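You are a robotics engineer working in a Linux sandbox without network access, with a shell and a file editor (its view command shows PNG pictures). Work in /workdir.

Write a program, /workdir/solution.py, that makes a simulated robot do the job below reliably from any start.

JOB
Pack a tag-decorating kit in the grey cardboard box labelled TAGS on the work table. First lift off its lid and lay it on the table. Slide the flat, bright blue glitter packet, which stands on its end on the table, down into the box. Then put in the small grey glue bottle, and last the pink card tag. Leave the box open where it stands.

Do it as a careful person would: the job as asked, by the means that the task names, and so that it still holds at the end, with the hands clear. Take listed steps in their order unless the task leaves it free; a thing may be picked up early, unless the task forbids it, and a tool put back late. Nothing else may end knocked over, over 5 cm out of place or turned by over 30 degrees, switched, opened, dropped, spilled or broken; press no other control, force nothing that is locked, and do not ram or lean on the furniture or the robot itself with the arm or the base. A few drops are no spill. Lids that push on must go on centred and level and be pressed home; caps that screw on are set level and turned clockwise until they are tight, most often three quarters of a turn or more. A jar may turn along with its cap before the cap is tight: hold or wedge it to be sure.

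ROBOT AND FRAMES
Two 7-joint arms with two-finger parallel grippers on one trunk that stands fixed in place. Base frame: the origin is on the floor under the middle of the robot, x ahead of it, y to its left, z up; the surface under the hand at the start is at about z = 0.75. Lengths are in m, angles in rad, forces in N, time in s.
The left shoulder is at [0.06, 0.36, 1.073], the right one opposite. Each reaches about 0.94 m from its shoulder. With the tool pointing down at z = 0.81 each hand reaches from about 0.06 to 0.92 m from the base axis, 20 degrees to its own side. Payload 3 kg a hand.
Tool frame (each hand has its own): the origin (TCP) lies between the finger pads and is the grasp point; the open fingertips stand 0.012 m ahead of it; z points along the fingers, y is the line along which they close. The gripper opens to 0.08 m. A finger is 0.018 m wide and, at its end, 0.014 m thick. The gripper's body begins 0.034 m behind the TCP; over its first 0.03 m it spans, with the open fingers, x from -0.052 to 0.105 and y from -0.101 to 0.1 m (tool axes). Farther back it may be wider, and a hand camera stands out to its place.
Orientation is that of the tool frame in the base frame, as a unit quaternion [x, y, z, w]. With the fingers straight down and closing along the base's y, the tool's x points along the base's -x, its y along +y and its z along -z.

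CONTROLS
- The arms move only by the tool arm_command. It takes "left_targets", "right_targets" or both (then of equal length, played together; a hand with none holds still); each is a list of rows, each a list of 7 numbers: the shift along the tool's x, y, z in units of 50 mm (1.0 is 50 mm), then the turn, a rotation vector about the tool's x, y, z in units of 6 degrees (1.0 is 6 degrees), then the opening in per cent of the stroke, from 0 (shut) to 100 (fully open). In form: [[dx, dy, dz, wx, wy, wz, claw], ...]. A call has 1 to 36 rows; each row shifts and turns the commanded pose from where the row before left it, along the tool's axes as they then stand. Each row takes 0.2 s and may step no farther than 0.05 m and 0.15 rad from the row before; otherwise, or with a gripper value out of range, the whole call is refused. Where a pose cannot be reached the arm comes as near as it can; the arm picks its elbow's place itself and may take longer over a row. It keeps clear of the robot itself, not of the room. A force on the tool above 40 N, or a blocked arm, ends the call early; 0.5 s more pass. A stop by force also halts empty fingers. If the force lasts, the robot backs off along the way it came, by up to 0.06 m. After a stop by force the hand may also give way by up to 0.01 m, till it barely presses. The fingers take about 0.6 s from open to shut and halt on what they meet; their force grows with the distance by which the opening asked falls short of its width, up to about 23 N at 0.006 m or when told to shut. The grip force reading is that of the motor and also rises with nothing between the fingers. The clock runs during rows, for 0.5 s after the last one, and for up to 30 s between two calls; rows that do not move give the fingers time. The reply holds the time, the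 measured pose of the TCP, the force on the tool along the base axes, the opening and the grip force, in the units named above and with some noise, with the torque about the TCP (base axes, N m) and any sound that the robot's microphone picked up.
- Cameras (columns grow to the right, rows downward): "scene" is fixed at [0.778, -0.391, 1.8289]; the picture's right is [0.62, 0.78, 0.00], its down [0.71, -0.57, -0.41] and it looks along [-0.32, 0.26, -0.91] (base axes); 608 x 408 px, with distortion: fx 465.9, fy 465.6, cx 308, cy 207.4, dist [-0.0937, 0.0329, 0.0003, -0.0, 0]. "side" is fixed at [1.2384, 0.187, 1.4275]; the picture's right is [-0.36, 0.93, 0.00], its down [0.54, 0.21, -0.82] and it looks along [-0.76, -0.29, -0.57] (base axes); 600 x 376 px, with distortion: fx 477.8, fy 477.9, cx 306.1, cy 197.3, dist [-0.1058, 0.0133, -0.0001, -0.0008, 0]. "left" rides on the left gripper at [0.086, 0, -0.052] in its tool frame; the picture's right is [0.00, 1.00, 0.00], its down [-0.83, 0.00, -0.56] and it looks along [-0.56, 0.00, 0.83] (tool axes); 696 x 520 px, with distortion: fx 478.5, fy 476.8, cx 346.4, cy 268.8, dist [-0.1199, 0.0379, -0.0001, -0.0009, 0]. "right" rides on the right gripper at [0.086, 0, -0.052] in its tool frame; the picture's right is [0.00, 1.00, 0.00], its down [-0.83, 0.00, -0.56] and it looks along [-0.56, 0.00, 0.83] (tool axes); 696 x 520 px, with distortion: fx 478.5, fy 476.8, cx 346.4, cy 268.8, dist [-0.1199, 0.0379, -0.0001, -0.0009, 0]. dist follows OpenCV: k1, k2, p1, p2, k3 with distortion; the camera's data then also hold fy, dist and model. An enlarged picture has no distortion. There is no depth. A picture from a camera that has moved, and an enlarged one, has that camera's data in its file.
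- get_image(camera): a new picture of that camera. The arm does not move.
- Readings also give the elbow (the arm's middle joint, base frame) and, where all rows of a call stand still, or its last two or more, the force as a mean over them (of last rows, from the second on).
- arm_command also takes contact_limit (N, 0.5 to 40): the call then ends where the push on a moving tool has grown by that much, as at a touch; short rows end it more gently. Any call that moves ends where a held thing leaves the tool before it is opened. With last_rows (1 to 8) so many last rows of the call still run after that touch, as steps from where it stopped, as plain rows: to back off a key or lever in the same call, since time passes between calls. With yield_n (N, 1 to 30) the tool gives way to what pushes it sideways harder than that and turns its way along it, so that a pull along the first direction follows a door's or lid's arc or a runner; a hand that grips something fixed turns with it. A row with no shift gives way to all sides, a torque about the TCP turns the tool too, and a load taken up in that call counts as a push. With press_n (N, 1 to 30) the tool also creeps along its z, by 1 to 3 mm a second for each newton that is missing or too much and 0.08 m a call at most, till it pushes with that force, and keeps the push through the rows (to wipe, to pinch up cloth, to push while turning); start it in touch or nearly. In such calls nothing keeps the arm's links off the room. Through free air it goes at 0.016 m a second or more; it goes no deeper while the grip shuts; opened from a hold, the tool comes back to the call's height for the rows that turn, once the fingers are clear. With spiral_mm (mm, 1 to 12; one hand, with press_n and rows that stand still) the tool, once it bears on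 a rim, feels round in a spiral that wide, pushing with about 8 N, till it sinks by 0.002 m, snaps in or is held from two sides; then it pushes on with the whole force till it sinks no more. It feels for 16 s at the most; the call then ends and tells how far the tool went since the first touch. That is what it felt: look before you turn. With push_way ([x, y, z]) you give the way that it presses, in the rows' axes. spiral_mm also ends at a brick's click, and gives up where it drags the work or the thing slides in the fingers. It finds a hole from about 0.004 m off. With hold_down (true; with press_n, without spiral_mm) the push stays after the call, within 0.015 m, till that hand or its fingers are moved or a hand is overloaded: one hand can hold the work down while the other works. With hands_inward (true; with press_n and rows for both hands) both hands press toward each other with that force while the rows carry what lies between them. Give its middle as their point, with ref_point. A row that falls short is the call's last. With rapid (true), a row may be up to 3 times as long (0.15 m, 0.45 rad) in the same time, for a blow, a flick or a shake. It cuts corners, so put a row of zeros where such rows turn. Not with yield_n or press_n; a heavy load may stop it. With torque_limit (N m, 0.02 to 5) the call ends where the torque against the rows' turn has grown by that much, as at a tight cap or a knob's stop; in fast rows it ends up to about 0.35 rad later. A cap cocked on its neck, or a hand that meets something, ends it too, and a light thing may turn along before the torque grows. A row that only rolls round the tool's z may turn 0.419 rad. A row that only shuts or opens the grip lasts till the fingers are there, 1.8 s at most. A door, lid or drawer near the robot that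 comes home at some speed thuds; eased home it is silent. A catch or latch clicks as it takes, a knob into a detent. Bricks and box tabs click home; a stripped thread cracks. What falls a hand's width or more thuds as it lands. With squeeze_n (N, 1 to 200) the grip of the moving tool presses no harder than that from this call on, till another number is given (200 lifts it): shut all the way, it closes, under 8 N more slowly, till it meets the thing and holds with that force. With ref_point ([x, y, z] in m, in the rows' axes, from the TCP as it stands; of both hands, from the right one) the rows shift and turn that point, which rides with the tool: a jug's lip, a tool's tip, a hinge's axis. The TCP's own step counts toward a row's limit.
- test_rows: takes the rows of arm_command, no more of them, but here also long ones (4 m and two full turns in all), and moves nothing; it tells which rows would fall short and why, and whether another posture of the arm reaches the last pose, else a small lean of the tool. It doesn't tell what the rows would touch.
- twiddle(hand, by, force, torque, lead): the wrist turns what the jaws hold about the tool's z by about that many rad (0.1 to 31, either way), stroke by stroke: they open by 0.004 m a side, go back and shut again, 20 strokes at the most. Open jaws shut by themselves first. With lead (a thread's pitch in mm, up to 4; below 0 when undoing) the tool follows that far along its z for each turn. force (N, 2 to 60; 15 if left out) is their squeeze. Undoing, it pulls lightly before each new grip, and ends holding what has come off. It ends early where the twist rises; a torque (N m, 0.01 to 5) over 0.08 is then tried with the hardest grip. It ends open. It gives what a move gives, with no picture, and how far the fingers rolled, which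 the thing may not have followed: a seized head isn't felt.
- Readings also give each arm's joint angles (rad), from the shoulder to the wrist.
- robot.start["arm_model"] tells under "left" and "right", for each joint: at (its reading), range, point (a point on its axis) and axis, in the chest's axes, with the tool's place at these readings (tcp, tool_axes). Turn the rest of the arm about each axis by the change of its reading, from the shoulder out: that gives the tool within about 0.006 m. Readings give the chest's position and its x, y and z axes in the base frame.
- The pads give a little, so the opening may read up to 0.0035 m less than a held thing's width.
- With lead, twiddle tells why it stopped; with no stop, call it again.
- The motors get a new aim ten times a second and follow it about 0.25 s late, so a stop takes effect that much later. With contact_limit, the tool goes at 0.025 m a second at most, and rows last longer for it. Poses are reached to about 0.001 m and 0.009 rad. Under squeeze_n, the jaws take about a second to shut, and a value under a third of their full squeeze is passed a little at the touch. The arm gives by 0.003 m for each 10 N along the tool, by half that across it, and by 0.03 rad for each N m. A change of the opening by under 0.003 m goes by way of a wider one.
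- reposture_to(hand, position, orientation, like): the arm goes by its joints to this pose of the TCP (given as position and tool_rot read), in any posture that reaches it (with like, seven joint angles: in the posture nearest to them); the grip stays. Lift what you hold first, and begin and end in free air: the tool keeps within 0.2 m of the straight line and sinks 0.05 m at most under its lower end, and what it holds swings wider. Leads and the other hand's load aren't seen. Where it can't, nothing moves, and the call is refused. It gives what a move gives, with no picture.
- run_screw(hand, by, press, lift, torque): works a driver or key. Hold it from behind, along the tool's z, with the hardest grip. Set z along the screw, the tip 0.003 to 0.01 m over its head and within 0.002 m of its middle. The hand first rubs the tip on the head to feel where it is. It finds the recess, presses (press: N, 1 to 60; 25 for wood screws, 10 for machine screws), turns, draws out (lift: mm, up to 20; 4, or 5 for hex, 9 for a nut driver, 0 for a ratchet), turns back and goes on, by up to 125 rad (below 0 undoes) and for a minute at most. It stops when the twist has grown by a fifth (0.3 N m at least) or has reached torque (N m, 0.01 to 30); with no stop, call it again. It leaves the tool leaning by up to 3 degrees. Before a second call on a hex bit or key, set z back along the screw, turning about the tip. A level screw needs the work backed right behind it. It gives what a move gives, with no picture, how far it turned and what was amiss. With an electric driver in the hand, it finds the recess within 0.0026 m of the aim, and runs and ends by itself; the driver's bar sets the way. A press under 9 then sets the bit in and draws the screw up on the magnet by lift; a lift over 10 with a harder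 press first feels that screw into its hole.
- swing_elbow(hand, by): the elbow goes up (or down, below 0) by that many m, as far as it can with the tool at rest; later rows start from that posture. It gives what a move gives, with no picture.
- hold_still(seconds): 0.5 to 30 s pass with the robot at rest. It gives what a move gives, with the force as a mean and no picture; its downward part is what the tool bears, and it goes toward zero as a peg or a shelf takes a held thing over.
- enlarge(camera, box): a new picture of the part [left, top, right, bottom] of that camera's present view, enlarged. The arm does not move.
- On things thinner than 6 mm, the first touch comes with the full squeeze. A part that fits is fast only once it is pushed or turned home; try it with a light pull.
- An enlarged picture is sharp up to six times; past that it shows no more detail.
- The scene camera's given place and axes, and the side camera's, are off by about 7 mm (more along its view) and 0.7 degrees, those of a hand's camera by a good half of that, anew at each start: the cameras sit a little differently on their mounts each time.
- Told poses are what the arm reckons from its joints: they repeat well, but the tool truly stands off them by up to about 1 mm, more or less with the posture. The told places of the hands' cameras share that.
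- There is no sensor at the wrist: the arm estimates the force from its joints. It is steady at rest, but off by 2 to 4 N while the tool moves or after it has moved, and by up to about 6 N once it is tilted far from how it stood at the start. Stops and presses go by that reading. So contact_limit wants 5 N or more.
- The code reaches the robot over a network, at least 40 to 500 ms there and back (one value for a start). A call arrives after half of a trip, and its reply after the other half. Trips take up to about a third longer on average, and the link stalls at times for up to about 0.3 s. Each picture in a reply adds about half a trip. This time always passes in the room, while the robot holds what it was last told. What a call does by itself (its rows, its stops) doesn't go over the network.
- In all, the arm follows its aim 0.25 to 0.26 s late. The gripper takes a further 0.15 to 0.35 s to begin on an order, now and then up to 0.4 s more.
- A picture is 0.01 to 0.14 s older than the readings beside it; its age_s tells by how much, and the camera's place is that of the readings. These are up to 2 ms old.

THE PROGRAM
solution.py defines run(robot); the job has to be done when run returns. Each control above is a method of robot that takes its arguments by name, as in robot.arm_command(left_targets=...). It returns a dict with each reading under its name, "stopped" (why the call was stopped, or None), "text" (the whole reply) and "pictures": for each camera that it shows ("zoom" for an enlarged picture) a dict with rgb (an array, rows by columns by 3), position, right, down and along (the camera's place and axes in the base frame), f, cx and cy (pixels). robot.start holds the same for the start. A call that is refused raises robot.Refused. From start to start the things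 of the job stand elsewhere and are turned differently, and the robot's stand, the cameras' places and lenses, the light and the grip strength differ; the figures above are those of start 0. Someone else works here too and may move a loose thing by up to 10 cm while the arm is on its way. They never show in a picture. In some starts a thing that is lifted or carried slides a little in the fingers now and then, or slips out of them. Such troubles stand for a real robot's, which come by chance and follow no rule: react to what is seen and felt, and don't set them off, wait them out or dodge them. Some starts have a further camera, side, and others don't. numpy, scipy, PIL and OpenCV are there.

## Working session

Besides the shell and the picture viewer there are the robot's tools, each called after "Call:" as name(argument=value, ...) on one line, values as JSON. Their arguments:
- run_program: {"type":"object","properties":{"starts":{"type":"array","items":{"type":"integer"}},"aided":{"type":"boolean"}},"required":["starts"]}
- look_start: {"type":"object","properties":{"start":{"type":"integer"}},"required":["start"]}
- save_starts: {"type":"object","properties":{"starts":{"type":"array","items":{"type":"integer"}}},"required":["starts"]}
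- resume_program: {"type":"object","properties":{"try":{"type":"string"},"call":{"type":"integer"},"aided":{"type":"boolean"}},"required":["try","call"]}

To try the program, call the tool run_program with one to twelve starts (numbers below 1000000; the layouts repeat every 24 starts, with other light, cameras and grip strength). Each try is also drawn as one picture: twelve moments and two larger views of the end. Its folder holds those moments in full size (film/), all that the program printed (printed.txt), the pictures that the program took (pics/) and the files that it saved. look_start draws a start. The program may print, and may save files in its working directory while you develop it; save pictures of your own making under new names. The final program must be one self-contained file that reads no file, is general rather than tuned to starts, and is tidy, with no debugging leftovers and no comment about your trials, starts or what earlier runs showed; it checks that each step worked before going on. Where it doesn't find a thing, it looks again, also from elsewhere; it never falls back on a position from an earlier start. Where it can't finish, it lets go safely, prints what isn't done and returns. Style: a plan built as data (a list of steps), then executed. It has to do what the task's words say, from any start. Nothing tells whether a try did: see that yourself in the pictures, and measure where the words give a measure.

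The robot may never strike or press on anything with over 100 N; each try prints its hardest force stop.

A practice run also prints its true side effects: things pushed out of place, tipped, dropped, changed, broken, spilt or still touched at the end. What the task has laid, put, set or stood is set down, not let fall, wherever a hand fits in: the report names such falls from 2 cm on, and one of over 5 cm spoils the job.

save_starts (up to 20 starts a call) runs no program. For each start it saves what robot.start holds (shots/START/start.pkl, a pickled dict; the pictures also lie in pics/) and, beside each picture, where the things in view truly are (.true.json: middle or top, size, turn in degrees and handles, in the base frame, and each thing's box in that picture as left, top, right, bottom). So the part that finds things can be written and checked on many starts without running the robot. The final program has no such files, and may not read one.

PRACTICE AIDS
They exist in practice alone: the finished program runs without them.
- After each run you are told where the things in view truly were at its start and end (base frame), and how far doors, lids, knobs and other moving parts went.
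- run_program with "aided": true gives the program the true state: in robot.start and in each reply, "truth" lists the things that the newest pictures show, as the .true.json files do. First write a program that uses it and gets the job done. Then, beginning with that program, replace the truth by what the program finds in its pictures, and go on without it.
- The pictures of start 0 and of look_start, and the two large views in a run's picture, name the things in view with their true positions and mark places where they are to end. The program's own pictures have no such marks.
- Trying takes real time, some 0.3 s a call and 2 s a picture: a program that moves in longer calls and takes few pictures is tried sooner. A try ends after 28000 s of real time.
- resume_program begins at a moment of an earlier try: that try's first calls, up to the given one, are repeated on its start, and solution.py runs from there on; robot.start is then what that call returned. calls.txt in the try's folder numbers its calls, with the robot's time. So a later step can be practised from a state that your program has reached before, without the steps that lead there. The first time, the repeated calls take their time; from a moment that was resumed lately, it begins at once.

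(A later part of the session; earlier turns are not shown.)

```bash
cd /workdir && cat src/d_steps.py
```

```text
class Job:
    """Everything that the steps share."""

    def __init__(self, robot):
        self.arms = Arms(robot)
        self.scene = Scene(robot, self.arms)
        self.packed = {}  # each thing's place in the box's frame, once it is on its way there
        self.released = set()  # the things that were let go in the box


def attempt(job, action):
    """Run an action; gives its result, or None if it met trouble of any kind."""
    try:
        return action(job)
    except Exception as trouble:
        print(f"{type(trouble).__name__}: {trouble}")
        return None


def cheapest(options, complaint, accept=lambda choice: True, tries=12):
    """The accepted choice of least cost among (cost, choice) pairs."""
    for cost, choice in sorted(options, key=lambda option: option[0])[:tries]:
        if np.isfinite(cost) and accept(choice):
            return choice
    raise Trouble(complaint)


# ---------------------------------------------------------------- looking over the table

def survey(job):
    scene, views = job.scene, []
    for stations in SWEEPS:
        views += scene.sweep(stations)
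        for camera in scene.cameras.values():
            learn_cast(camera, [view for view in views if view.camera is camera])
        marks = [(shape, guess) for shape in (SHUT_BOX, TAG) for guess in scene.guesses(views, shape)]
        scene.poses = dict(reversed(marks))
        for hand, camera in scene.cameras.items():
            for shape, guess in sorted(marks, key=lambda mark: (mark[1] is not scene.poses[mark[0]],
                                                                abs(mark[1][1, 3] - SHOULDER[hand][1]))):
                if camera.mount.any() or scene.calibrate(hand, shape, guess):
                    break
        if all(camera.mount.any() for camera in scene.cameras.values()):
            break
    else:
        raise Trouble("neither the box nor the tag is seen well")
    for shape in THINGS:
        scene.locate(shape, views)
    scene.table = Table(scene.views, [apply(pose, cuboid(shape.half + 0.008)) for shape, pose in scene.obstacles()])
    scene.views.clear()


def surveyed(job):
    return job.scene.table is not None and all(shape in job.scene.poses for shape in THINGS)


# ---------------------------------------------------------------- the lid
# It is wider than a gripper opens, so it is clamped between the fingertips of both hands. A hold is
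# [x, y, z of the lid's middle, bearing of the left hand, half span, left tilt, right tilt].

LID_OPENING = 0.044
LID_CONTACT = vec(-0.009, 0, FINGERTIP)
LID_PRELOAD = 0.003
LID_BEARINGS = (30 * DEG, 150 * DEG)
LID_TILTS = vec(18, 25, 32, 40, 48, 56) * DEG
LID_CARRY = TABLE + 0.22


def holding(hold, hand):
    outward = hold[3] + (np.pi if hand == "right" else 0)
    pose = tool((0, 0, 0), outward + np.pi, -hold[5 + HANDS.index(hand)])
    return shifted(pose, hold[:3] + hold[4] * heading(outward) - apply(pose, LID_CONTACT))


def changed(hold, wider=0.0, higher=0.0):
    return hold + vec(0, 0, higher, 0, wider, 0, 0)


def hold_paths(*holds):
    return {hand: [holding(hold, hand) for hold in holds] for hand in HANDS}


def lid_pose(hold):
    return frame(hold[:3], UP * (hold[3] + (0 if hold[4] > LID.half[:2].mean() else np.pi / 2)))


def lid_hold_at(box, quarter, tilts):
    """The hold across the lid's length or, a quarter turn on, across its width."""
    axis = (bearing(box[:3, 0]) + quarter * np.pi / 2) % np.pi
    return vec(*apply(box, LID_SEAT), axis, LID.half[quarter], *tilts)


def lid_pickups(scene):
    """Ways to take hold of the lid, with their costs."""
    box, points = scene.poses[SHUT_BOX], hand_points(LID_OPENING)

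    def cost(hand, quarter, tilt):
        hold = lid_hold_at(box, quarter, (tilt, tilt))
        poses = [holding(changed(hold, wider, higher), hand) for wider, higher in ((0, 0), (0.02, 0), (0, 0.08))]
        gap = min(scene.gap(apply(pose, points), SHUT_BOX) for pose in poses)
        return max(strain(hand, pose) for pose in poses) + tightness(gap, 0.006, 0.02) + tilt

    for quarter, tilts in itertools.product((0, 1), itertools.product(LID_TILTS, repeat=2)):
        hold = lid_hold_at(box, quarter, tilts)
        if LID_BEARINGS[0] <= hold[3] <= LID_BEARINGS[1]:
            yield sum(cost(hand, quarter, tilt) for hand, tilt in zip(HANDS, tilts)) + 0.5 * quarter, hold


def lid_place_cost(scene, hold, pickup):
    """How poor a place for the lid is: it wants bare wood, room for both hands and a free way for the tag."""
    table, pose = scene.table, lid_pose(hold)
    rim = apply(pose, LID_RIM)
    cost = (tightness(table.inside(rim).min(), 0.012, 0.04) + tightness(table.room(rim).min(), 0.006, 0.02)
            + tightness(scene.gap(rim), 0.015, 0.06) + 0.5 * abs(hold[3] - pickup[3]))
    if not np.isfinite(cost) or scene.gap(hold[None, :3]) < LID.half[1]:
        return np.inf
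    for hand in HANDS:
        grip = holding(changed(hold, 0.008), hand)
        points = apply(grip, LID_HAND)
        cost += strain(hand, grip) + tightness(scene.gap(points, TAG), 0.016, 0.04) + 2 * table.crowding(points)
    tag = place(scene.poses[TAG])
    ways = (np.linspace(tag, table.spot(STAGING, across), 20) for across in (0.05, 0.1, 0.15, 0.2, 0.25))
    return cost + 3 * min(ramp(min(LID.distance(pose, way).min(), scene.gap(way[-1:], TAG, BOTTLE, PACKET)), 0.08, 0.02)
                          for way in ways)


LID_RIM = shell((*LID.half[:2], 0), (0, 0, -0.008), pitch=0.012)
LID_HAND = hand_points(LID_OPENING)


def lid_places(scene, pickup):
    for inside, across, axis in itertools.product(np.arange(0.06, 0.4, 0.02), np.arange(-0.36, 0.37, 0.02),
                                                  np.linspace(*LID_BEARINGS, 9)):
        middle = scene.table.spot(inside, across) + UP * LID.half[2]
        hold = vec(*middle, axis, pickup[4], LID_TILTS[0], LID_TILTS[0])
        yield lid_place_cost(scene, hold, pickup), hold


def carry(start, end):
    """Holds in short steps from one to the other, at the height of carrying."""
    start, end = (changed(hold, higher=LID_CARRY - hold[2]) for hold in (start, end))
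    count = max(np.linalg.norm((end - start)[:3]) / 0.015, abs(end - start)[3:].max() / 0.04)
    return np.linspace(start, end, int(count) + 2)


def lid_place(job, pickup, lead_in):
    """The best place for the lid that both arms can carry it to."""
    def reachable(hold):
        way = carry(pickup, hold)
        return (all(np.isfinite(strain(hand, holding(step, hand))) for step in way for hand in HANDS)
                and job.arms.can_follow(hold_paths(*lead_in, *way[np.linspace(0, len(way) - 1, 5).astype(int)], hold)))
    return cheapest(lid_places(job.scene, pickup), "there is no room for the lid", reachable, tries=40)


def straddle_lid(job):
    """Bring the hands to either side of the lid; gives the hold and the place for the lid."""
    arms, scene = job.arms, job.scene
    for _ in range(3):
        arms.park(*HANDS)
        arms.claw.update(dict.fromkeys(HANDS, LID_OPENING))
        hold = cheapest(lid_pickups(scene), "the lid is out of reach",
                        lambda hold: arms.can_follow(hold_paths(changed(hold, 0.06, 0.14), hold)), tries=30)
        above = changed(hold, 0.06, 0.14)
        goal = lid_place(job, hold, [above, hold])
        arms.move({hand: [overhead(hand, holding(above, hand))] for hand in HANDS})
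        for higher, guard in ((0.05, {}), (0, dict(contact_limit=12))):
            arms.move(hold_paths(changed(hold, 0.02, higher)), **guard)
            if not scene.follow([scene.snap(hand) for hand in HANDS], SHUT_BOX):
                raise Trouble("the box is no longer where it was")
            before, hold = hold, lid_hold_at(scene.poses[SHUT_BOX], int(hold[4] < LID.half[0]), hold[5:])
            if np.linalg.norm((hold - before)[:3]) > 0.01 or abs(hold[3] - before[3]) > 5 * DEG:
                break
        else:
            return hold, goal
    raise Trouble("the box keeps moving")


def clamp_lid(arms, hold):
    """Close both hands on the lid until they are felt to press; gives the preload."""
    def squeeze():
        return (arms.force("left") - arms.force("right")) @ heading(hold[3]) / 2
    arms.move(hold_paths(changed(hold, 0.008)), step=0.01)
    arms.move(hold_paths(changed(hold, 0.004)), step=0.002)
    loose = squeeze()
    for preload in LID_PRELOAD + vec(0, 0.001, 0.002):
        arms.move(hold_paths(changed(hold, -preload)), step=0.002, braced=True)
        if squeeze() - loose > 6:
            return preload
    raise Trouble("the lid is not felt between the hands")


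def place_is_free(job, hold, goal):
    """From over the lid's place, look whether anything has been put there meanwhile."""
    scene = job.scene
    lid = apply(lid_pose(hold), cuboid(LID.half + 0.003))
    views = [scene.snap(hand).without([lid]) for hand in HANDS]
    for shape in (BOX, PACKET, BOTTLE, TAG):
        if apart(scene.poses[shape], lid_pose(goal)) < 0.35:
            scene.follow(views, shape)
    return np.isfinite(lid_place_cost(scene, goal, hold))


def lay_lid(job):
    """Lift the lid off and lay it on the table, or back on the box if no place stays free."""
    arms, scene = job.arms, job.scene
    if BOX in scene.poses:
        raise Trouble("the lid is off the box but is not seen on the table")
    scene.recall(SHUT_BOX)
    pickup, goal = straddle_lid(job)
    preload = clamp_lid(arms, pickup)

    def bring(*holds, step=0.02):
        arms.move(hold_paths(*(changed(hold, -preload) for hold in holds)), step=step, braced=True)
        return holds[-1]
    hold = bring(changed(pickup, higher=0.03), step=0.005)
    scene.poses[BOX] = scene.poses.pop(SHUT_BOX)
    for changes_left in (2, 1, 0):
        hold = bring(*carry(hold, goal))
        if place_is_free(job, hold, goal):
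            scene.poses[LID] = lid_pose(goal)
            break
        goal = attempt(job, lambda job: lid_place(job, hold, [])) if changes_left else None
        if goal is None:
            goal = pickup
            bring(*carry(hold, goal))
            break
    bring(changed(goal, higher=0.025))
    bring(goal, step=0.004)
    arms.move(hold_paths(changed(goal, 0.012, 0.002)), step=0.004)
    clear = TRAVEL + 0.01 - goal[2]
    arms.move(hold_paths(changed(goal, 0.012, 0.05), changed(goal, 0.02, clear - 0.08), changed(goal, 0.06, clear)),
              step=0.03)


def lid_lies(job):
    scene = job.scene
    if LID in scene.poses and scene.inspect(LID, scene.poses[LID]):
        return True
    scene.poses.pop(LID, None)
    if BOX in scene.poses:
        box = scene.poses.pop(BOX)
        view = scene.look(scene.nearer_hand(place(box)), place(box))
        shut = fit([view], SHUT_BOX, box).merit > fit([view], BOX, box).merit
        scene.poses[SHUT_BOX if shut else BOX] = box
    if SHUT_BOX in scene.poses:
        scene.locate(SHUT_BOX)
        return False
    scene.locate(LID)
    return True


# ---------------------------------------------------------------- putting things into the box
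# The packet stands across the box toward one end; the bottle and the tag share the other end.

BOX_FLOOR, BOX_RIM, BOX_WALL = TABLE + 0.004, TABLE + 2 * BOX.half[2], 0.003
RETREAT = 0.07
SLOTS = {PACKET: (-0.021, 0, 90), BOTTLE: (0.033, 0.018, 90), TAG: (0.036, -0.005, 0)}  # along, across, degrees


@dataclass(eq=False)
class Load:
    """A thing in a hand: its pose in the tool frame and its width between the fingers."""
    shape: Shape
    pose: np.ndarray
    width: float


def slots(job, shape):
    """Where the thing may stand in the box's frame, given what is in there already."""
    along, across, turn = SLOTS[shape]
    others = {other: slot for other, slot in job.packed.items() if other is not shape}
    ends = [-np.sign(others[PACKET][0, 3])] if PACKET in others else (-1, 1)
    sides = [np.sign(others[BOTTLE][1, 3])] if BOTTLE in others else (-1, 1)
    height = BOX_FLOOR + shape.half[2] - TABLE - BOX.half[2]
    return [frame((along * end, across * side, height), UP * (turn + half) * DEG) @ frame(turn=(0, flip, 0))
            for end, side, half, flip in itertools.product(ends, sides, (0, 180), (0, np.pi))]


def stowings(job, hand, load):
    """Tool poses that stand the held thing in the box, with their costs."""
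    box = job.scene.poses[BOX]
    for slot in slots(job, load.shape):
        pose = box @ slot @ inverse(load.pose)
        if abs(load.pose[1, 1]) > 0.9 and pose[2, 2] < -np.cos((25 if load.shape is TAG else 10) * DEG):
            cost = max(strain(hand, pose), strain(hand, shifted(pose, UP * 0.15)))
            change = stance(hand, pose) - stance(hand, job.arms.aim[hand])
            yield cost + 0.1 * abs(change[3]) + 2 * min(np.hypot(*change[:2]), 0.05), (slot, pose)


def stowing_cost(job, hand, load):
    return min((cost for cost, _ in stowings(job, hand, load)), default=np.inf)


SAGGED = vec(1e-4, 1e-4, 0.004, 0.001, 0.001, 0.003)
SWIVELLED = vec(0.006, 0.001, 0.004, 0.01, 0.15, 0.02)


def see_load(job, hand, view):
    """Measure how the thing sits in the fingers; tells whether it was seen. It may have sagged or swivelled."""
    load, grip = job.arms.load[hand], job.arms.pose(hand)
    best = fit([view], load.shape, grip @ load.pose, SAGGED)
    for turn, slip in itertools.product(vec(0, -8, 8, -20, 20, -35, 35) * DEG, (0, 0.008)):
        if best.match > 0.85:
            break
        sighting = fit([view], load.shape, grip @ frame((0, 0, slip), (0, turn, 0)) @ load.pose, SWIVELLED, grip)
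        best = sighting if sighting.match > best.match + 0.15 and sighting.good else best
    if best.good:
        load.pose = inverse(grip) @ best.pose
    return best.good


def line_up(job, hand, aside):
    """Hold the thing just over its place in the box, going by a look at both; gives the final tool pose."""
    arms, scene = job.arms, job.scene
    load = arms.load[hand]
    for looks in range(6):
        slot, pose = cheapest(stowings(job, hand, load), f"the {load.shape.name} cannot be put in as it is held")
        job.packed[load.shape] = slot
        above = shifted(pose, UP * (BOX_RIM - BOX_FLOOR + 0.015) + aside * scene.poses[BOX][:3, 1])
        if looks and apart(arms.pose(hand), above) < 0.003 and angle_between(arms.pose(hand), above) < 2 * DEG:
            arms.trim(hand, above)
            return pose
        arms.travel(hand, above)
        view = scene.snap(hand)
        if load.shape is not TAG:
            see_load(job, hand, view)
        held = apply(arms.pose(hand) @ load.pose, cuboid(load.shape.half + 0.002))
        if not scene.follow([view.without([held])], BOX):
            scene.locate(BOX)
    raise Trouble(f"the {load.shape.name} does not line up with the box")


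def stow(job, hand):
    """Lower the held thing into the box until it stands or the hand meets the rim, and let go."""
    arms = job.arms
    load, stops = arms.load[hand], []
    for aside in (0, 0.002, -0.002, 0.004, -0.004):
        if load.shape is TAG:
            show_tag(job, hand)
< truncated lines 342-583 >
...est[2, 2]) < 0.1) * (8 + 2 * rest[0, 2])  # its top end had best point to the robot
                yield cost + strain(hand, pose) - pose[0, 2] + room + lying, rest


def set_down(job, hand):
    """Stand the held thing on a free spot of the table."""
    arms, scene = job.arms, job.scene
    load = arms.load[hand]

    def over(rest, height):
        return shifted(rest @ inverse(load.pose), UP * height)

    def there_and_back(rest):
        away = over(rest, 0) @ frame((0, 0, -RETREAT))
        return arms.can_follow({hand: arms.route(hand, over(rest, 0)) + [away, overhead(hand, away), parked(hand)]})
    arms.park(OTHER[hand])
    rest = cheapest(rests(job, hand, load), f"there is no place to set the {load.shape.name} down",
                    there_and_back, tries=40)
    arms.travel(hand, over(rest, 0.04))
    if load.shape is not TAG:
        see_load(job, hand, scene.snap(hand))
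        arms.move({hand: [over(rest, 0.015)]}, step=0.01, turn=0.06)
    arms.feel(hand, -UP * (arms.pose(hand)[2, 3] - over(rest, -0.004)[2, 3]), limit=5)
    let_go(job, hand, load.width + 0.02)
    scene.poses[load.shape] = rest


def pack(job, shape):
    job.scene.recall(BOX)
    for _ in range(4):
        job.scene.locate(shape)
        hand = fetch(job, shape)
        if np.isfinite(stowing_cost(job, hand, job.arms.load[hand])):
            return stow(job, hand)
        set_down(job, hand)
    raise Trouble(f"no grasp brings the {shape.name} to the box")


# ---------------------------------------------------------------- the tag
# It lies too flat to be gripped and would buckle between the jaws, so the fingertips slide it until one end
# juts over the table's edge, where it is pinched by its faces.

STAGING, BRINK = 0.066, 0.021  # the tag's middle from the edge: before the last stroke, and after it
PINCH_ROLL = 56 * DEG
TAG_RIM = shell((TAG.half[0], 0, TAG.half[2]), pitch=0.02)
DRAG_CELL = 4


@dataclass(eq=False)
class Berth:
    """A place along the table's edge where a hand can pinch the tag, and how the tag has to be turned there."""
    hand: str
    across: float
    skew: float


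BERTHS = [Berth(hand, -SIDE[hand] * across, -SIDE[hand] * 25 * DEG * (across > 0.17))
          for hand in HANDS for across in np.arange(-0.1, 0.31, 0.05)]


@dataclass(eq=False)
class Stroke:
    hand: str
    press: np.ndarray
    opening: float
    middle: np.ndarray
    shift: np.ndarray
    turn: float

    def motion(self, share):
        return shifted(about(self.middle, UP * self.turn * share), self.shift * share)


def tag_axis(scene):
    """The bearing of the tag's length, away from the robot."""
    return scene.table.inward + wrap(bearing(scene.poses[TAG][:3, 2]) - scene.table.inward, np.pi)


def drag_tolls(scene, points):
    """What it costs, by the metre, to slide the tag through these places."""
    room = np.min([scene.table.room(points), scene.table.inside(points) + 0.025]
                  + [shape.distance(pose, points) - 0.015 * (shape is BOX) for shape, pose in scene.obstacles(TAG)], 0)
    return 1 + 6 * ramp(room, 0.085, 0.035) + 60 * ramp(room, 0.035, 0.025)


def drag_costs(scene, goal):
    """A function that gives the cost of the best way from a place to the goal."""
    grid = Table.GRID[::DRAG_CELL, ::DRAG_CELL]
    toll = drag_tolls(scene, grid) * DRAG_CELL * Table.CELL
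    distance = np.linalg.norm(grid - goal, axis=-1)
    cost = np.where(distance < 0.015, distance, 1e3)
    for _ in range(120):
        for way in itertools.product((-1, 0, 1), repeat=2):
            cost = np.minimum(cost, np.roll(cost, way, (0, 1)) + toll * np.hypot(*way))
    return lambda point: scene.table.lookup(cost, point[None], DRAG_CELL)[0]


def pinch_path(hand, middle, axis):
    """From over the table down to the end of a tag that lies along this bearing, one finger passing behind it."""
    yaw = axis - SIDE[hand] * np.pi / 2
    end = vec(*middle[:2], TABLE) - TAG.half[2] * heading(axis)
    grip = tool(end, yaw, 0, -SIDE[hand] * PINCH_ROLL) @ frame((0, 0, 0.003))
    return [tool((*(end + 0.1 * heading(axis))[:2], TRAVEL), yaw), shifted(grip, UP * 0.17), shifted(grip, UP * 0.06), grip]


def pinched_tag(reverse=False):
    return Load(TAG, frame((0, 0, TAG.half[2] + 0.001), (0, np.pi * reverse, 0)), 0.001)


def can_pinch(job, hand, middle, axis):
    job.arms.park(OTHER[hand])
    path = pinch_path(hand, middle, axis)
    return job.arms.can_follow({hand: job.arms.route(hand, path[0]) + path[1:]})


def choose_berth(job):
    scene, table = job.scene, job.scene.table
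    to_tag = drag_costs(scene, vec(*place(scene.poses[TAG])[:2], TABLE))
    options = []
    for berth in BERTHS:
        way = np.linspace(table.spot(STAGING, berth.across), table.spot(BRINK, berth.across), 5)
        points = apply(pinch_path(berth.hand, way[-1], table.inward + berth.skew)[-1], hand_points(STROKE))
        room = tightness(scene.gap(way, TAG), 0.04, 0.11) + tightness(scene.gap(points, TAG), 0.01, 0.04)
        effort = 0.3 * stowing_cost(job, berth.hand, pinched_tag()) + abs(berth.across + 0.1 * SIDE[berth.hand])
        options.append((to_tag(way[0]) + room + effort, berth))
    return cheapest(options, "there is no free stretch of the table's edge", tries=len(BERTHS),
                    accept=lambda berth: can_pinch(job, berth.hand, table.spot(BRINK, berth.across), table.inward + berth.skew))


def tag_moves(scene, berth):
    """Shifts and turns of the tag, each with how much nearer to the berth it leads, the best first."""
    table = scene.table
    skew = wrap(tag_axis(scene) - table.inward - berth.skew, np.pi)
    middle, staging = vec(*place(scene.poses[TAG])[:2], TABLE), table.spot(STAGING, berth.across)
    to_goal = drag_costs(scene, staging)
    shifts = [length * heading(way) for length in (0.04, 0.08, 0.12) for way in np.arange(0, 360, 15) * DEG]
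    shifts += [np.zeros(3)] + [staging - middle] * int(np.linalg.norm(staging - middle) < 0.14)
    now, moves = to_goal(middle) + 0.3 * abs(skew), []
    for shift, turn in itertools.product(shifts, (-skew, -skew / 2, 0) if abs(skew) > 8 * DEG else (0,)):
        passage = drag_tolls(scene, np.linspace(middle, middle + shift, 8)).mean() * np.linalg.norm(shift)
        if turn or np.linalg.norm(shift) > 0.01:
            moves.append((now - to_goal(middle + shift) - 0.5 * passage - 0.3 * abs(skew + turn), shift, turn))
    aside = abs((middle - staging) @ heading(table.inward + np.pi / 2))
    if abs(skew) < 10 * DEG and aside < 0.025 and table.inside(middle) < 0.13:
        moves.append((now + 1, table.spot(BRINK, berth.across) - middle, 0))
    return sorted(moves, key=lambda move: -move[0])


def strokes(job, shift, turn):
    """Ways to make this move with the fingertips, with their costs. Only spread fingers can turn the tag."""
    scene, table = job.scene, job.scene.table
    tag = scene.poses[TAG]
    middle, axis = vec(*place(tag)[:2], TABLE), bearing(tag[:3, 2])
    shares = np.linspace(0, 1, 6)
    presses = [(0, 0.068, 0, axis + side * np.pi / 2) for side in (-1, 1)]
    if not turn:
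        presses += [(0.1 + 5 * abs(offset) + 0.1 * abs(np.sin(yaw)), 0.016, offset, axis + yaw)
                    for offset in (0, -0.012, 0.012, -0.022, 0.022) for yaw in np.arange(0, 360, 30) * DEG]
    for cost, opening, offset, yaw in presses:
        press = tool(middle + offset * heading(axis) + FINGERTIP * UP, yaw)
        motions = [Stroke(None, press, opening, middle, shift, turn).motion(share) for share in shares]
        rims = [apply(motion @ tag, TAG_RIM) for motion in motions]
        rooms = [min(scene.gap(rim, TAG), table.room(rim).min()) for rim in rims]
        if min(rooms) < min(rooms[0] - 0.001, 0.008):
            return
        poses = [motion @ press for motion in motions]
        tips = apply(poses[-1], np.vstack(fingers(opening))[[0, 2, 6, 8, 63, 65, 69, 71]])
        cost += tightness(table.inside(tips).min(), 0.003, 0.015)
        swept = np.vstack([apply(pose, hand_points(opening)) for pose in poses])
        cost += tightness(scene.gap(swept, TAG), 0.005, 0.025) + table.crowding(swept)
        for hand in HANDS if np.isfinite(cost) else ():
            effort = max(strain(hand, pose) for pose in poses) + 0.2 * min(apart(job.arms.aim[hand], press), 0.5)
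            if abs(stance(hand, poses[-1])[3] - stance(hand, press)[3] - turn) < 0.1:
                yield cost + 0.5 * effort, Stroke(hand, press, opening, middle, shift, turn)


def next_stroke(job, berth):
    """The stroke that gains most; the hand goes over clutter only if nothing else gains at all."""
    crowded = []
    for gain, shift, turn in tag_moves(job.scene, berth):
        if crowded and gain < 0.01:
            break
        cost, stroke = min(strokes(job, shift, turn), key=lambda option: option[0], default=(np.inf, None))
        if cost < CROWDED:
            return stroke
        if np.isfinite(cost):
            crowded.append((-gain, stroke))
    return cheapest(crowded, "the tag cannot be slid from where it is")


def drag(job, stroke):
    """Press the fingertips on the tag and make the stroke, unless the tag turns out to lie elsewhere."""
    arms, scene, hand = job.arms, job.scene, stroke.hand
    before = scene.poses[TAG]
    arms.claw[hand] = stroke.opening
    arms.travel(hand, shifted(stroke.press, UP * 0.025))
    if not scene.follow([scene.snap(hand)], TAG):
        return scene.locate(TAG)
    if apart(before, scene.poses[TAG]) > 0.005 or angle_between(before, scene.poses[TAG]) > 5 * DEG:
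        return
    press = scene.poses[TAG] @ inverse(before) @ stroke.press
    arms.trim(hand, shifted(press, UP * 0.02), within=0.001)
    if not 0.001 < arms.feel(hand, -UP * 0.026, limit=5) < 0.014:
        raise Trouble("the fingertips did not come down on the tag")
    press[2, 3] = arms.pose(hand)[2, 3]
    count = int(max(np.linalg.norm(stroke.shift) / 0.0045, abs(stroke.turn) / 0.038)) + 2
    path = [press] * 3 + [stroke.motion(share) @ press for share in np.linspace(0, 1, count)]
    arms.send({hand: path}, step=0.006, turn=0.05, press_n=10)
    moved = arms.pose(hand) @ inverse(press) @ scene.poses[TAG]
    scene.poses[TAG] = TAG.resting(place(moved), frame(turn=UP * (bearing(moved[:3, 2]) - bearing(before[:3, 2]))) @ before)
    arms.move({hand: [shifted(arms.aim[hand], UP * height) for height in (0.004, 0.008, 0.1)]}, step=0.025)
    if not scene.follow([scene.snap(hand)], TAG):
        scene.locate(TAG)


def slide_to_edge(job):
    """Slide the tag until it juts over the edge; gives the hand that is to pinch it."""
    scene, table = job.scene, job.scene.table
    berth = choose_berth(job)
    for _ in range(16):
        middle, axis = place(scene.poses[TAG]), tag_axis(scene)
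        jutting = table.inside(middle) < BRINK + 0.005 and abs(axis - table.inward) < 35 * DEG
        if jutting and can_pinch(job, berth.hand, middle, axis):
            return berth.hand
        drag(job, next_stroke(job, berth))
    raise Trouble("the tag does not get to the table's edge")


def pinch(job, hand):
    """Take the jutting end of the tag between the pads and lift it off the table."""
    arms, scene = job.arms, job.scene
    before = scene.poses[TAG]
    axis = tag_axis(scene)
    entry, above, hover, grip = pinch_path(hand, place(before), axis)
    arms.claw[hand] = STROKE
    arms.travel(hand, entry)
    arms.move({hand: [above, hover]}, step=0.03)
    if not scene.follow([scene.snap(hand)], TAG) or apart(before, scene.poses[TAG]) > 0.008:
        arms.move({hand: [above, entry]})
        raise Trouble("the tag is no longer at the edge")
    arms.move({hand: [grip]}, contact_limit=12)
    arms.trim(hand, grip, within=0.001)
    arms.grip(hand, 0.032)
    arms.grip(hand, 0, squeeze_n=4)
    for height in (0.01, 0.025, 0.05, 0.09):  # the jaws close further as the tag swings into line with them
        arms.send({hand: [shifted(grip, height * (UP + 0.05 * heading(axis)))]}, step=0.005)
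    arms.grip(hand, 0, squeeze_n=200)
    arms.load[hand] = pinched_tag(reverse=before[:3, 2] @ heading(axis) < 0)
    del scene.poses[TAG]
    arms.move({hand: [shifted(grip, 0.15 * UP + 0.08 * heading(axis)), entry]}, step=0.03, turn=0.1)


def show_tag(job, hand):
    """Let the other hand's camera measure how the tag hangs; the hand's own camera sees only its edge."""
    arms, scene, other = job.arms, job.scene, OTHER[hand]
    x, y, _ = place(scene.poses[BOX])
    grip = tool((np.clip(x, scene.table.edge + 0.12, 0.6), np.clip(y, -0.25, 0.25), TRAVEL + 0.01), 0)
    arms.travel(hand, grip)
    for turn in (0, 25 * DEG):
        viewer = tool((0, 0, 0), -SIDE[other] * (np.pi / 2 - turn), -36 * DEG)
        viewer = shifted(viewer, apply(grip, (0, 0, 0.05)) - apply(viewer, CAMERA_AT + 0.34 * CAMERA_WAY))
        arms.travel(other, viewer, alone=False)
        view = scene.snap(other).without(apply(arms.pose(hand), body) for body in (PALM, *fingers(0, 0.003)))
        if see_load(job, hand, view):
            return
    arms.load[hand] = None
    raise Trouble("the tag is not in the fingers")


def pack_tag(job):
    job.scene.recall(BOX)
    job.scene.locate(TAG)
    hand = slide_to_edge(job)
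    pinch(job, hand)
    stow(job, hand)


# ---------------------------------------------------------------- the plan

@dataclass
class Step:
    title: str
    act: Callable
    check: Callable
    tries: int = 4


PLAN = [
    Step("find the things on the table", survey, surveyed, tries=3),
    Step("lay the lid on the table", lay_lid, lid_lies),
    Step("slide the glitter packet into the box", lambda job: pack(job, PACKET), lambda job: in_box(job, PACKET)),
    Step("put the glue bottle into the box", lambda job: pack(job, BOTTLE), lambda job: in_box(job, BOTTLE)),
    Step("put the card tag into the box", pack_tag, lambda job: in_box(job, TAG), tries=5),
]


def free_hands(job):
    """Set down whatever is still held, and raise both hands clear of the things."""
    arms = job.arms
    for hand in HANDS:
        load = arms.load[hand]
        if load and (load.shape is TAG or arms.opening(hand) > 0.004):
            set_down(job, hand)
        arms.load[hand] = None
    for hand in HANDS:
        if arms.aim[hand][2, 3] < GUARDED or hand in arms.stuck:
            arms.send({hand: [overhead(hand, arms.aim[hand])]}, step=0.02)
        if hand in arms.stuck:
            arms.unwind(hand)
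        arms.claw[hand] = STROKE
    return True


def carry_out(job, step):
    for _ in range(step.tries):
        attempt(job, step.act)
        if not any(attempt(job, free_hands) for _ in range(3)):
            break
        if attempt(job, step.check):
            return True
    return False


def run(robot):
    job = Job(robot)
    for index, step in enumerate(PLAN):
        if not carry_out(job, step):
            print("Not done:", "; ".join(left.title for left in PLAN[index:]))
            break
        print("Done:", step.title)
    attempt(job, lambda job: job.arms.park(*HANDS))
```

```bash
cd /workdir && sed -n 335,590p src/d_steps.py; cat dev/hook.py; cat dev/drop.py; cat lg.sh
```

```text
def stow(job, hand):
    """Lower the held thing into the box until it stands or the hand meets the rim, and let go."""
    arms = job.arms
    load, stops = arms.load[hand], []
    for aside in (0, 0.002, -0.002, 0.004, -0.004):
        if load.shape is TAG:
            show_tag(job, hand)
        pose = line_up(job, hand, aside)
        over_rim = apply(pose, PALM[abs(PALM[:, 1]) < BOX.half[0] + 0.02])[:, 2].min() - BOX_RIM
        way = arms.pose(hand)[2, 3] - pose[2, 3] + min(over_rim, 0)
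        left = arms.feel(hand, -UP * (way + 0.003))
        if not arms.load[hand]:
            raise Trouble(f"the {load.shape.name} slipped out of the fingers")
        on_another = left < 0.045 and any(abs(left - stop) < 0.004 for stop in stops)
        if left < 0.012 or on_another:
            break
        stops.append(left)
        arms.shift(hand, UP * (way + 0.003 - left), step=0.01)
    else:
        raise Trouble(f"the {load.shape.name} catches on the way in")
    arms.ease(hand)
    job.released.add(load.shape)
    let_go(job, hand, load.width + 0.005)


def let_go(job, hand, opening):
    arms = job.arms
    arms.load[hand] = None
    arms.grip(hand, min(opening, STROKE))
    arms.shift(hand, -RETREAT * arms.aim[hand][:3, 2], step=0.01)


def in_box(job, shape):
    """Look down into the box for the thing. One that was not let go there is first looked for on the table."""
    scene = job.scene
    if shape not in job.released and scene.finds(shape):
        return False
    for turn, aside in ((0, 0), (80, 0.025), (-80, -0.025)):
        box = scene.recall(BOX)
        slot = job.packed.get(shape, np.eye(4))
        spot = apply(box, (slot[0, 3], aside, BOX.half[2]))
        view = scene.look(scene.nearer_hand(spot), spot, turn * DEG, 0.22, 34 * DEG)
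        if not scene.follow([view], BOX):
            scene.locate(BOX)
            continue
        mouth = view.cover(apply(scene.poses[BOX], cuboid(vec(*BOX.half[:2] - 2 * BOX_WALL, 0), (0, 0, BOX.half[2]))))
        if shown_inside(view, shape, mouth):
            return True
    job.released.discard(shape)
    return False


def shown_inside(view, shape, mouth):
    colour = view.colour("pale" if shape is BOTTLE else shape.colour)
    patch = cv2.morphologyEx(np.uint8((colour > 0.5) & mouth), cv2.MORPH_OPEN, np.ones((3, 3)))
    return patch.sum() > {PACKET: 3000, BOTTLE: 250, TAG: 300}[shape]


# ---------------------------------------------------------------- the packet and the bottle
# Each hold is a cost, the grasp's height on the thing's axis, its depth under the side that the hand leans to
# (None: on the axis), and the hand's pitch to the axis. Slanted holds stand a fallen thing up; the
# last ones only lay it where that can be done.

HOLDS = {
    PACKET: [(0, 0.0495, None, 0), (0.3, 0.0545, None, 0), (0.6, 0.0545, 0.02, 0), (0.6, 0.0545, 0.051, 0)]
            + [(1 + (abs(pitch) > 50), 0.038, 0.016, pitch) for pitch in (-65, -45, -25, 25, 45, 65)]
            + [(4, height, 0.012, pitch) for height in (0, 0.035) for pitch in (-90, 90)],
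    BOTTLE: [(0, 0.0445, None, 0), (1, 0.038, None, 25), (1, 0.038, None, -25), (1, 0.038, None, 45),
             (1, 0.037, 0.01, -45), (1.3, 0.037, 0.01, -55), (2, 0.002, 0.009, 68)]
            + [(4, height, 0.01, pitch) for height in (-0.033, -0.008, 0.035) for pitch in (-110, -90, -70, 90)],
}
TIPS = {  # how each thing may be set down, in degrees about its x and y axes
    PACKET: [(0, 0), (180, 0), (90, 0), (-90, 0), (0, 90), (0, -90)],
    BOTTLE: [(0, 0), (0, 90), (0, -90)],
    TAG: [(50, 0), (-50, 0), (130, 0), (-130, 0)],
}
HOVER = 0.042


@dataclass(eq=False)
class Grasp:
    hand: str
    pose: np.ndarray
    opening: float
    load: Load

    @property
    def hover(self):
        return self.pose @ frame((0, 0, -HOVER))


def grips(shape, pose):
    """Tool poses that grasp the thing with the jaws closing level, as (cost, pose, load)."""
    spins = turns(24, 2 * np.pi) if shape is BOTTLE else turns(4, 2 * np.pi) + turns(4, 2 * np.pi, (np.pi, 0, 0))
    for spin, (cost, height, depth, pitch) in itertools.product(spins, HOLDS[shape]):
        side = shape.half[0] if shape is BOTTLE else abs(spin[:3, 0]) @ shape.half
        offset = 0 if depth is None else np.copysign(1, pitch) * (side - depth)
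        grip = pose @ spin @ tool((offset, 0, height), 0, pitch * DEG)
        if abs(grip[2, 1]) < 0.1 and grip[2, 2] < -0.4 and abs(offset) < side:
            if shape is BOTTLE:
                yield cost, grip, Load(shape, inverse(grip) @ pose @ spin, 0.016 if height > 0.025 else 0.028)
            else:
                yield cost, grip, Load(shape, inverse(grip) @ pose, 2 * abs(spin[:3, 1]) @ shape.half)


def grasps(job, shape):
    """Grasps with their costs; one that cannot put the thing straight into the box costs more."""
    scene = job.scene
    pose = scene.poses[shape]
    level = shape.corners(pose)[:, 2].min()
    underfoot = (TAG, LID) if level > TABLE + LID.half[2] else (TAG,)
    for cost, grip, load in grips(shape, pose):
        cost += tightness(shape.distance(pose, apply(grip, HAND_BODY)).min(), 0.003, 0.006)
        for hand in HANDS:
            effort = cost + max(strain(hand, grip), strain(hand, grip @ frame((0, 0, -HOVER))))
            if not np.isfinite(effort):
                continue
            effort += min(stowing_cost(job, hand, load), 4) + 0.1 * angle_between(grip, job.arms.aim[hand])
            for penalty, slack in ((0, 0.03), (0.3, 0.014)):
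                grasp = Grasp(hand, grip, min(load.width + slack, STROKE), load)
                points = np.vstack([apply(at, hand_points(grasp.opening)) for at in (grip, grasp.hover)])
                room = (tightness(scene.gap(points, shape, *underfoot), 0.003, 0.015)
                        + tightness(points[:, 2].min() - level, 0.0005, 0.003) + 0.3 * scene.table.crowding(points))
                yield effort + penalty + room, grasp


def shoves(job, shape):
    """Pushes with shut fingers that bring the thing into the open, as (cost, (hand, first pose, shift))."""
    scene, table = job.scene, job.scene.table
    pose, points = scene.poses[shape], hand_points(0.0)
    body = apply(pose, shell(shape.half))
    for way, length in itertools.product(np.arange(0, 360, 15) * DEG, (0.06, 0.1, 0.14)):
        shift = length * heading(way)
        track = np.vstack([body + share * shift for share in np.linspace(0.1, 1, 6)])
        cost = (tightness(table.inside(body + shift).min(), 0.03, 0.1) + 4 * length
                + 6 * ramp(scene.gap(body + shift, shape, TAG, LID), 0.12, 0) + table.crowding(body + shift))
        if scene.gap(track, shape, TAG) < min(scene.gap(body, shape, TAG) - 0.002, 0.005) or not np.isfinite(cost):
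            continue
        behind = ((place(pose) - body) @ heading(way)).max() + 0.02
        tip = vec(*place(pose)[:2], body[:, 2].max() - 0.006) - behind * heading(way)
        for quarter, pitch in itertools.product(range(4), vec(0, -22, 25) * DEG):
            start = tool(tip, way + quarter * np.pi / 2, pitch)
            path = [shifted(start, by) for by in (0.08 * UP, *np.linspace(0 * shift, shift, 5), shift + 0.08 * UP)]
            swept = np.vstack([apply(at, points) for at in path])
            room = (tightness(scene.gap(swept, shape, TAG), 0.004, 0.02) + table.crowding(swept) + abs(pitch)
                    + tightness(shape.distance(pose, apply(start, HAND_BODY)).min(), 0.008, 0.012))
            for hand in HANDS if np.isfinite(room) else ():
                yield cost + room + max(strain(hand, at) for at in path), (hand, start, shift)


def shove(job, shape):
    """Push a fallen thing away from what hems it in."""
    arms, scene = job.arms, job.scene

    def reachable(push):
        hand, start, shift = push
        return arms.can_follow({hand: arms.route(hand, start) + [shifted(start, shift)]})
    arms.park(*HANDS)
    hand, start, shift = cheapest(shoves(job, shape), f"the {shape.name} cannot be pushed free", reachable, tries=30)
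    arms.claw[hand] = 0.0
    arms.travel(hand, start)
    arms.feel(hand, shift, limit=10)
    scene.poses[shape] = shifted(scene.poses[shape], place(arms.pose(hand)) - place(start))
    arms.move({hand: [shifted(arms.aim[hand], 0.08 * UP - 0.05 * shift)]}, step=0.01)
    arms.claw[hand] = STROKE
    scene.locate(shape)


def fetch(job, shape):
    """Pick the thing up; gives the hand that has it."""
    arms, scene = job.arms, job.scene

    def leads_on(grasp):
        onward = min(stowing_cost(job, grasp.hand, grasp.load),
                     min((cost for cost, _ in rests(job, grasp.hand, grasp.load)), default=np.inf))
        arms.park(OTHER[grasp.hand])
        path = arms.route(grasp.hand, grasp.hover) + [grasp.pose, overhead(grasp.hand, grasp.pose)]
        return np.isfinite(onward) and arms.can_follow({grasp.hand: path})

    def choose(job):
        return cheapest(grasps(job, shape), f"the {shape.name} cannot be grasped where it is", leads_on, tries=24)

    for _ in range(5):
        grasp = attempt(job, choose)
        if grasp is None:
            shove(job, shape)
            continue
        hand, before = grasp.hand, scene.poses[shape]
        arms.claw[hand] = grasp.opening
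        arms.travel(hand, grasp.hover)
        if not scene.follow([scene.snap(hand)], shape):
            scene.locate(shape)
        elif apart(before, scene.poses[shape]) < 0.005 and angle_between(before, scene.poses[shape]) < 5 * DEG:
            break
    else:
        raise Trouble(f"the {shape.name} keeps moving")
    grasp.pose = scene.poses[shape] @ inverse(before) @ grasp.pose
    arms.trim(hand, grasp.hover)
    if arms.feel(hand, HOVER * grasp.pose[:3, 2], limit=8) > 0.005:
        raise Trouble(f"the fingers met something on their way to the {shape.name}")
    arms.grip(hand, 0)
    if abs(arms.opening(hand) + 0.0015 - grasp.load.width) > 0.005:
        let_go(job, hand, grasp.opening)
        raise Trouble(f"the fingers did not close on the {shape.name}")
    arms.load[hand] = grasp.load
    del scene.poses[shape]
    lift(job, hand)
    return hand


def lift(job, hand):
    """Raise the held thing, drawing it in from the table's edge as far as its neighbours allow."""
    arms, scene, load = job.arms, job.scene, job.arms.load[hand]
    start = shifted(arms.aim[hand], UP * 0.03)
    inward = max(0.14 - scene.table.inside(place(start)), 0) * heading(scene.table.inward)
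    body = np.vstack([hand_points(load.width), apply(load.pose, shell(load.shape.half))])
    for share in (1, 0.5, 0):
        top = overhead(hand, shifted(start, share * inward))
        if all(scene.gap(apply(between(start, top, part), body)) > 0.02 for part in np.linspace(0.2, 1, 6)):
            break
    arms.move({hand: [start]}, step=0.01)
    arms.move({hand: [top]}, step=0.03)


def rests(job, hand, load):
    """Poses in which the held thing can be set on the table, with their costs."""
    scene, table = job.scene, job.scene.table
    here, box = place(job.arms.aim[hand]), place(scene.poses.get(BOX, job.arms.aim[hand]))

    def spot_cost(spot):
        handy = min(sum(tightness(spare_reach(h, tool(at + 0.12 * UP, 0)), 0.02, 0.08) for at in (spot, box))
                    for h in HANDS)
        gap = min([shape.distance(pose, spot) for shape, pose in scene.obstacles(load.shape)])
        return (tightness(table.room(spot[None])[0], 0.05, 0.08) + tightness(gap, 0.06, 0.14) + min(handy, 3)
                + tightness(table.inside(spot), 0.06, 0.12) + tightness(spare_reach(hand, tool(spot, 0)), 0, 0.15)
                + np.linalg.norm(spot - here))

    spots = [table.spot(inside, across) for inside in np.arange(0.08, 0.3, 0.04) for across in np.arange(-0.56, 0.45, 0.04)]
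    points = hand_points(min(load.width + 0.02, STROKE))
    for cost, spot in sorted(((spot_cost(spot), spot) for spot in spots), key=lambda pair: pair[0])[:20]:
        for turn in (turn for tip in TIPS[load.shape] for turn in turns(12, 2 * np.pi, vec(*tip, 0) * DEG)):
            rest = load.shape.resting(spot, turn)
            pose = rest @ inverse(load.pose)
            level = load.shape is TAG or abs(pose[2, 1]) < 0.1
            if level and pose[2, 2] < -0.3 and np.isfinite(cost + strain(hand, pose)):
                body = apply(pose, points)
                room = (tightness(scene.gap(body, load.shape), 0.01, 0.06) + table.crowding(body)
                        + tightness(body[:, 2].min() - TABLE, 0.001, 0.01))
                lying = (abs(rest[2, 2]) < 0.1) * (8 + 2 * rest[0, 2])  # its top end had best point to the robot
                yield cost + strain(hand, pose) - pose[0, 2] + room + lying, rest


def set_down(job, hand):
    """Stand the held thing on a free spot of the table."""
    arms, scene = job.arms, job.scene
    load = arms.load[hand]


# ======== development hook (not part of the final program)
import time as _time, pickle as _pickle, traceback as _tb
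np.set_printoptions(precision=3, suppress=True, linewidth=200)
_J = {}
_LOG = open('log.txt', 'w')
def _say(*a):
    j = _J.get('job'); print(f"[{j.arms.reading['time'] if j else 0:6.1f} c{_J.get('n',0)}]", *a, file=_LOG, flush=True)
def _fmt(p): return f"{place(p)*1000 if True else 0}".replace('\n','') + f" x{np.degrees(bearing(p[:3,0])):.1f} z{p[:3,2].round(2)}"
_NAMES = {'shut box':'grey tag box lid','box':'grey tag box','lid':'grey tag box lid','glitter packet':'blue glitter pack','glue bottle':'small glue bottle','card tag':'pink card tag'}
def _true(shape):
    t = _J.get('truth', {}).get(_NAMES[shape.name]); return '' if not t else f"TRUE {np.array(t['centre'])*1000} {t['yaw']} tilt {t.get('tilt')}"
class _Robot:
    def __init__(s, r): s.r = r; s.start = r.start; s.Refused = r.Refused
    def __getattr__(s, name):
        def call(**k):
            out = getattr(s.r, name)(**k); _J['n'] = _J.get('n', 0) + 1
            for t in out.get('truth') or []: _J.setdefault('truth', {})[t['name']] = t
            if name == 'test_rows' and 'fall short' in out['text']: _say('   test:', out['text'][:260].replace('\n', ' '))
            if name == 'arm_command':
                for w in ('thud', 'click', 'crack', 'sound'):
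                    if w in out['text']: _say('   SOUND', out['text'][max(0, out['text'].index(w)-60):][:160].replace('\n', ' ')); break
            return out
        return call
_send = Arms.send
def _send2(self, paths, step=0.04, turn=0.14, **o):
    r = _send(self, paths, step, turn, **o); o.pop('braced', 0)
    for h, p in paths.items():
        s = stance(h, self.pose(h))
        _say(f"  {h[0]} {(s[:3]*1000).round(1)} {np.degrees(s[3:]).round(1)} err {((place(self.pose(h))-place(p[-1]))*1000).round(1)} {np.degrees(angle_between(self.pose(h),p[-1])):.1f} F {self.force(h)} op {self.opening(h)}", o or '', (r or '')[:100].replace('the force on the tool changed by as much as was asked', 'touch').split('; the comm')[0], self.reading[h + '_wrist_torque'] if r else '')
    return r
Arms.send = _send2
_fit = fit
def fit(views, shape, pose, *a, **k):
    s = _fit(views, shape, pose, *a, **k); _J['last'] = s; return s
_follow = Scene.follow
def _follow2(self, views, shape, guess=None):
    g = self.poses[shape] if guess is None else guess
    ok = _follow(self, views, shape, guess); p = self.poses[shape] if ok else g
    vs = [self.unblocked(v, shape, p) for v in views]; s = _fit(vs, shape, p, reaches=(3,))
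    _say(f"follow {shape.name} {ok} m{s.match:.2f} s{s.seen:.2f} {(place(p)*1000).round(1)} x{np.degrees(bearing(p[:3,0])):.1f} up{p[2,2]:.0f} moved {apart(p,g)*1000:.1f}", _true(shape))
    if not ok or s.match < 0.8: _draw(vs[0], shape, p, 'weak')
    return ok
Scene.follow = _follow2
_cal = Scene.calibrate
def _cal2(self, hand, shape, guess):
    ok = _cal(self, hand, shape, guess); s = _J['last']; _say(f"calibrate {hand} {shape.name} {ok} m{s.match:.2f} s{s.seen:.2f} {(place(s.pose)*1000).round(1)}", _true(shape)); return ok
Scene.calibrate = _cal2
def _draw(v, sh, pose, tag):
    im = np.ascontiguousarray((v.rgb[:, :, ::-1] * (0.6 + 0.4 * v.open[..., None])).astype('u1'))
    p, m, n, f, fr = edges(v, sh, pose, 3 * v.doubt(sh, pose))
    for a, b, c in zip(v.project(apply(pose, p)), f, fr):
        if c: cv2.circle(im, tuple(int(x) for x in a.round()), 1, (0, 255, 0) if b else (0, 0, 255), -1)
    cv2.imwrite(f"dbg_{_J['n']:03d}_{tag}_{sh.name.split()[-1]}.jpg", im)
_see = see_load
def see_load(job, hand, view):
    ok = _see(job, hand, view); l = job.arms.load[hand]; w = job.arms.pose(hand) @ l.pose; s = _fit([view], l.shape, w, SWIVELLED*1e-3, reaches=(3,))
    _say(f"load {l.shape.name} {ok} m{s.match:.2f} s{s.seen:.2f} in hand {(place(l.pose)*1000).round(1)} lean {np.degrees(np.arcsin(l.pose[:2,2])).round(1)} world {(place(w)*1000).round(1)}", _true(l.shape))
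    _draw(view, l.shape, w, 'load'); return ok
_shown = shown_inside
def shown_inside(view, shape, mouth):
    c = view.colour("pale" if shape is BOTTLE else shape.colour); ok = _shown(view, shape, mouth)
    _say('inside', shape.name, ok, int(((c > 0.5) & mouth).sum()), _true(shape), _true(BOX))
    np.savez_compressed(f"in_{_J['n']:03d}_{shape.name.split()[-1]}.npz", rgb=view.rgb.astype('u1'), mouth=mouth, cast=view.camera.cast); return ok
def _wrap(name, show=lambda r: ''):
    f = globals()[name]
    def g(*a, **k):
        t = _time.process_time(); _say('>', name)
        try: r = f(*a, **k)
        except Trouble as e: _say('! Trouble in', name, str(e)[:200]); raise
        _say('<', name, show(r), f'cpu {_time.process_time()-t:.1f}'); return r
    globals()[name] = g
_h = lambda h: np.append((h[:3]*1000).round(), [np.degrees(h[3]).round(), h[4]*1000, *np.degrees(h[5:])])
_wrap('straddle_lid', lambda r: (_h(r[0]), _h(r[1]))); _wrap('lid_place', _h); _wrap('clamp_lid', str)
for _n in ('fetch', 'choose_berth', 'slide_to_edge'): _wrap(_n, str)
for _n in ('shove', 'set_down', 'stow', 'pinch', 'show_tag'): _wrap(_n)
_wrap('next_stroke', lambda s: f"{s.hand} op {s.opening} shift {(s.shift*1000).round()} turn {np.degrees(s.turn):.0f}")
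_attempt = attempt
def attempt(job, action):
    _J['job'] = job
    def act(job):
        try: return action(job)
        except Exception as e: _say('TROUBLE', str(e)[:300] if isinstance(e, Trouble) else _tb.format_exc()); raise
    r = _attempt(job, act)
    if action is survey and job.scene.table: _say('edge', job.scene.table.edge, np.degrees(job.scene.table.inward), [(c.mount*1000).round(1) for c in job.scene.cameras.values()]); cv2.imwrite('room.jpg', np.uint8(np.clip(np.vstack([job.scene.table.to_clutter, job.scene.table.to_objects])*2500, 0, 255)))
    return r
_run = run
def run(robot):
    import io, contextlib
    buf = io.StringIO(); t = _time.time()
    try:
        with contextlib.redirect_stdout(buf): _run(_Robot(robot))
    except Exception: _say(_tb.format_exc()); print(_tb.format_exc()[-700:])
    lines = buf.getvalue().splitlines()
    print(sum(l.startswith('Done') for l in lines), 'done;', ' | '.join(l[:110] for l in lines if not l.startswith('Done')), f"calls {_J['n']} sim {_J['job'].arms.reading['time']} real {_time.time()-t:.0f} MB {__import__('resource').getrusage(0).ru_maxrss//1024}")

# forced drops (development only)
_line = line_up
_dropped = set()
def line_up(job, hand, aside):
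    arms = job.arms; load = arms.load[hand]
    if load.shape is not TAG and load.shape not in _dropped:
        _dropped.add(load.shape)
        rng = np.random.default_rng(int(abs(arms.robot.start['left_position'][0]) * 1e4) + len(_dropped))
        slot, pose = cheapest(stowings(job, hand, load), 'x')
        a, b = overhead(hand, arms.aim[hand]), overhead(hand, pose)
        share = rng.choice([-0.5, 0, 0.3, 0.6])
        arms.park(OTHER[hand])
        path = [between(arms.aim[hand], a, 0.5)] if share < 0 else [a, tool(*(lambda s: (s[:3], *s[3:]))(stance(hand, a) * (1 - share) + stance(hand, b) * share))]
        arms.move({hand: path}, step=0.03, turn=0.1)
        arms.claw[hand] = load.width + 0.004
        arms.send({hand: [frame((0,0,0)) @ arms.aim[hand] @ frame((0.01, 0, 0), (0, 0.25 * rng.uniform(-1, 1), 0))]}, step=0.003, turn=0.05)
        arms.load[hand] = None
        _say('FORCED DROP', load.shape.name, share)
        raise Trouble('forced drop')
    return _line(job, hand, aside)
#!/bin/bash
# lg.sh run from-pattern n : log without plain moves
sed -n "/$2/,\$p" runs/$1/log.txt | grep -v "^\[.*\]   [lr] \[.*op [0-9.]* *\({[^}]*}\)\? *$" | grep -v "follow box True\|^\[.*\] [<>] \|! Trouble" | sed 's/; the commanded pose.*//; s/TRUE \(.*\) TRUE.*/T \1/' | cut -c1-170 | head -${3:-40}
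```

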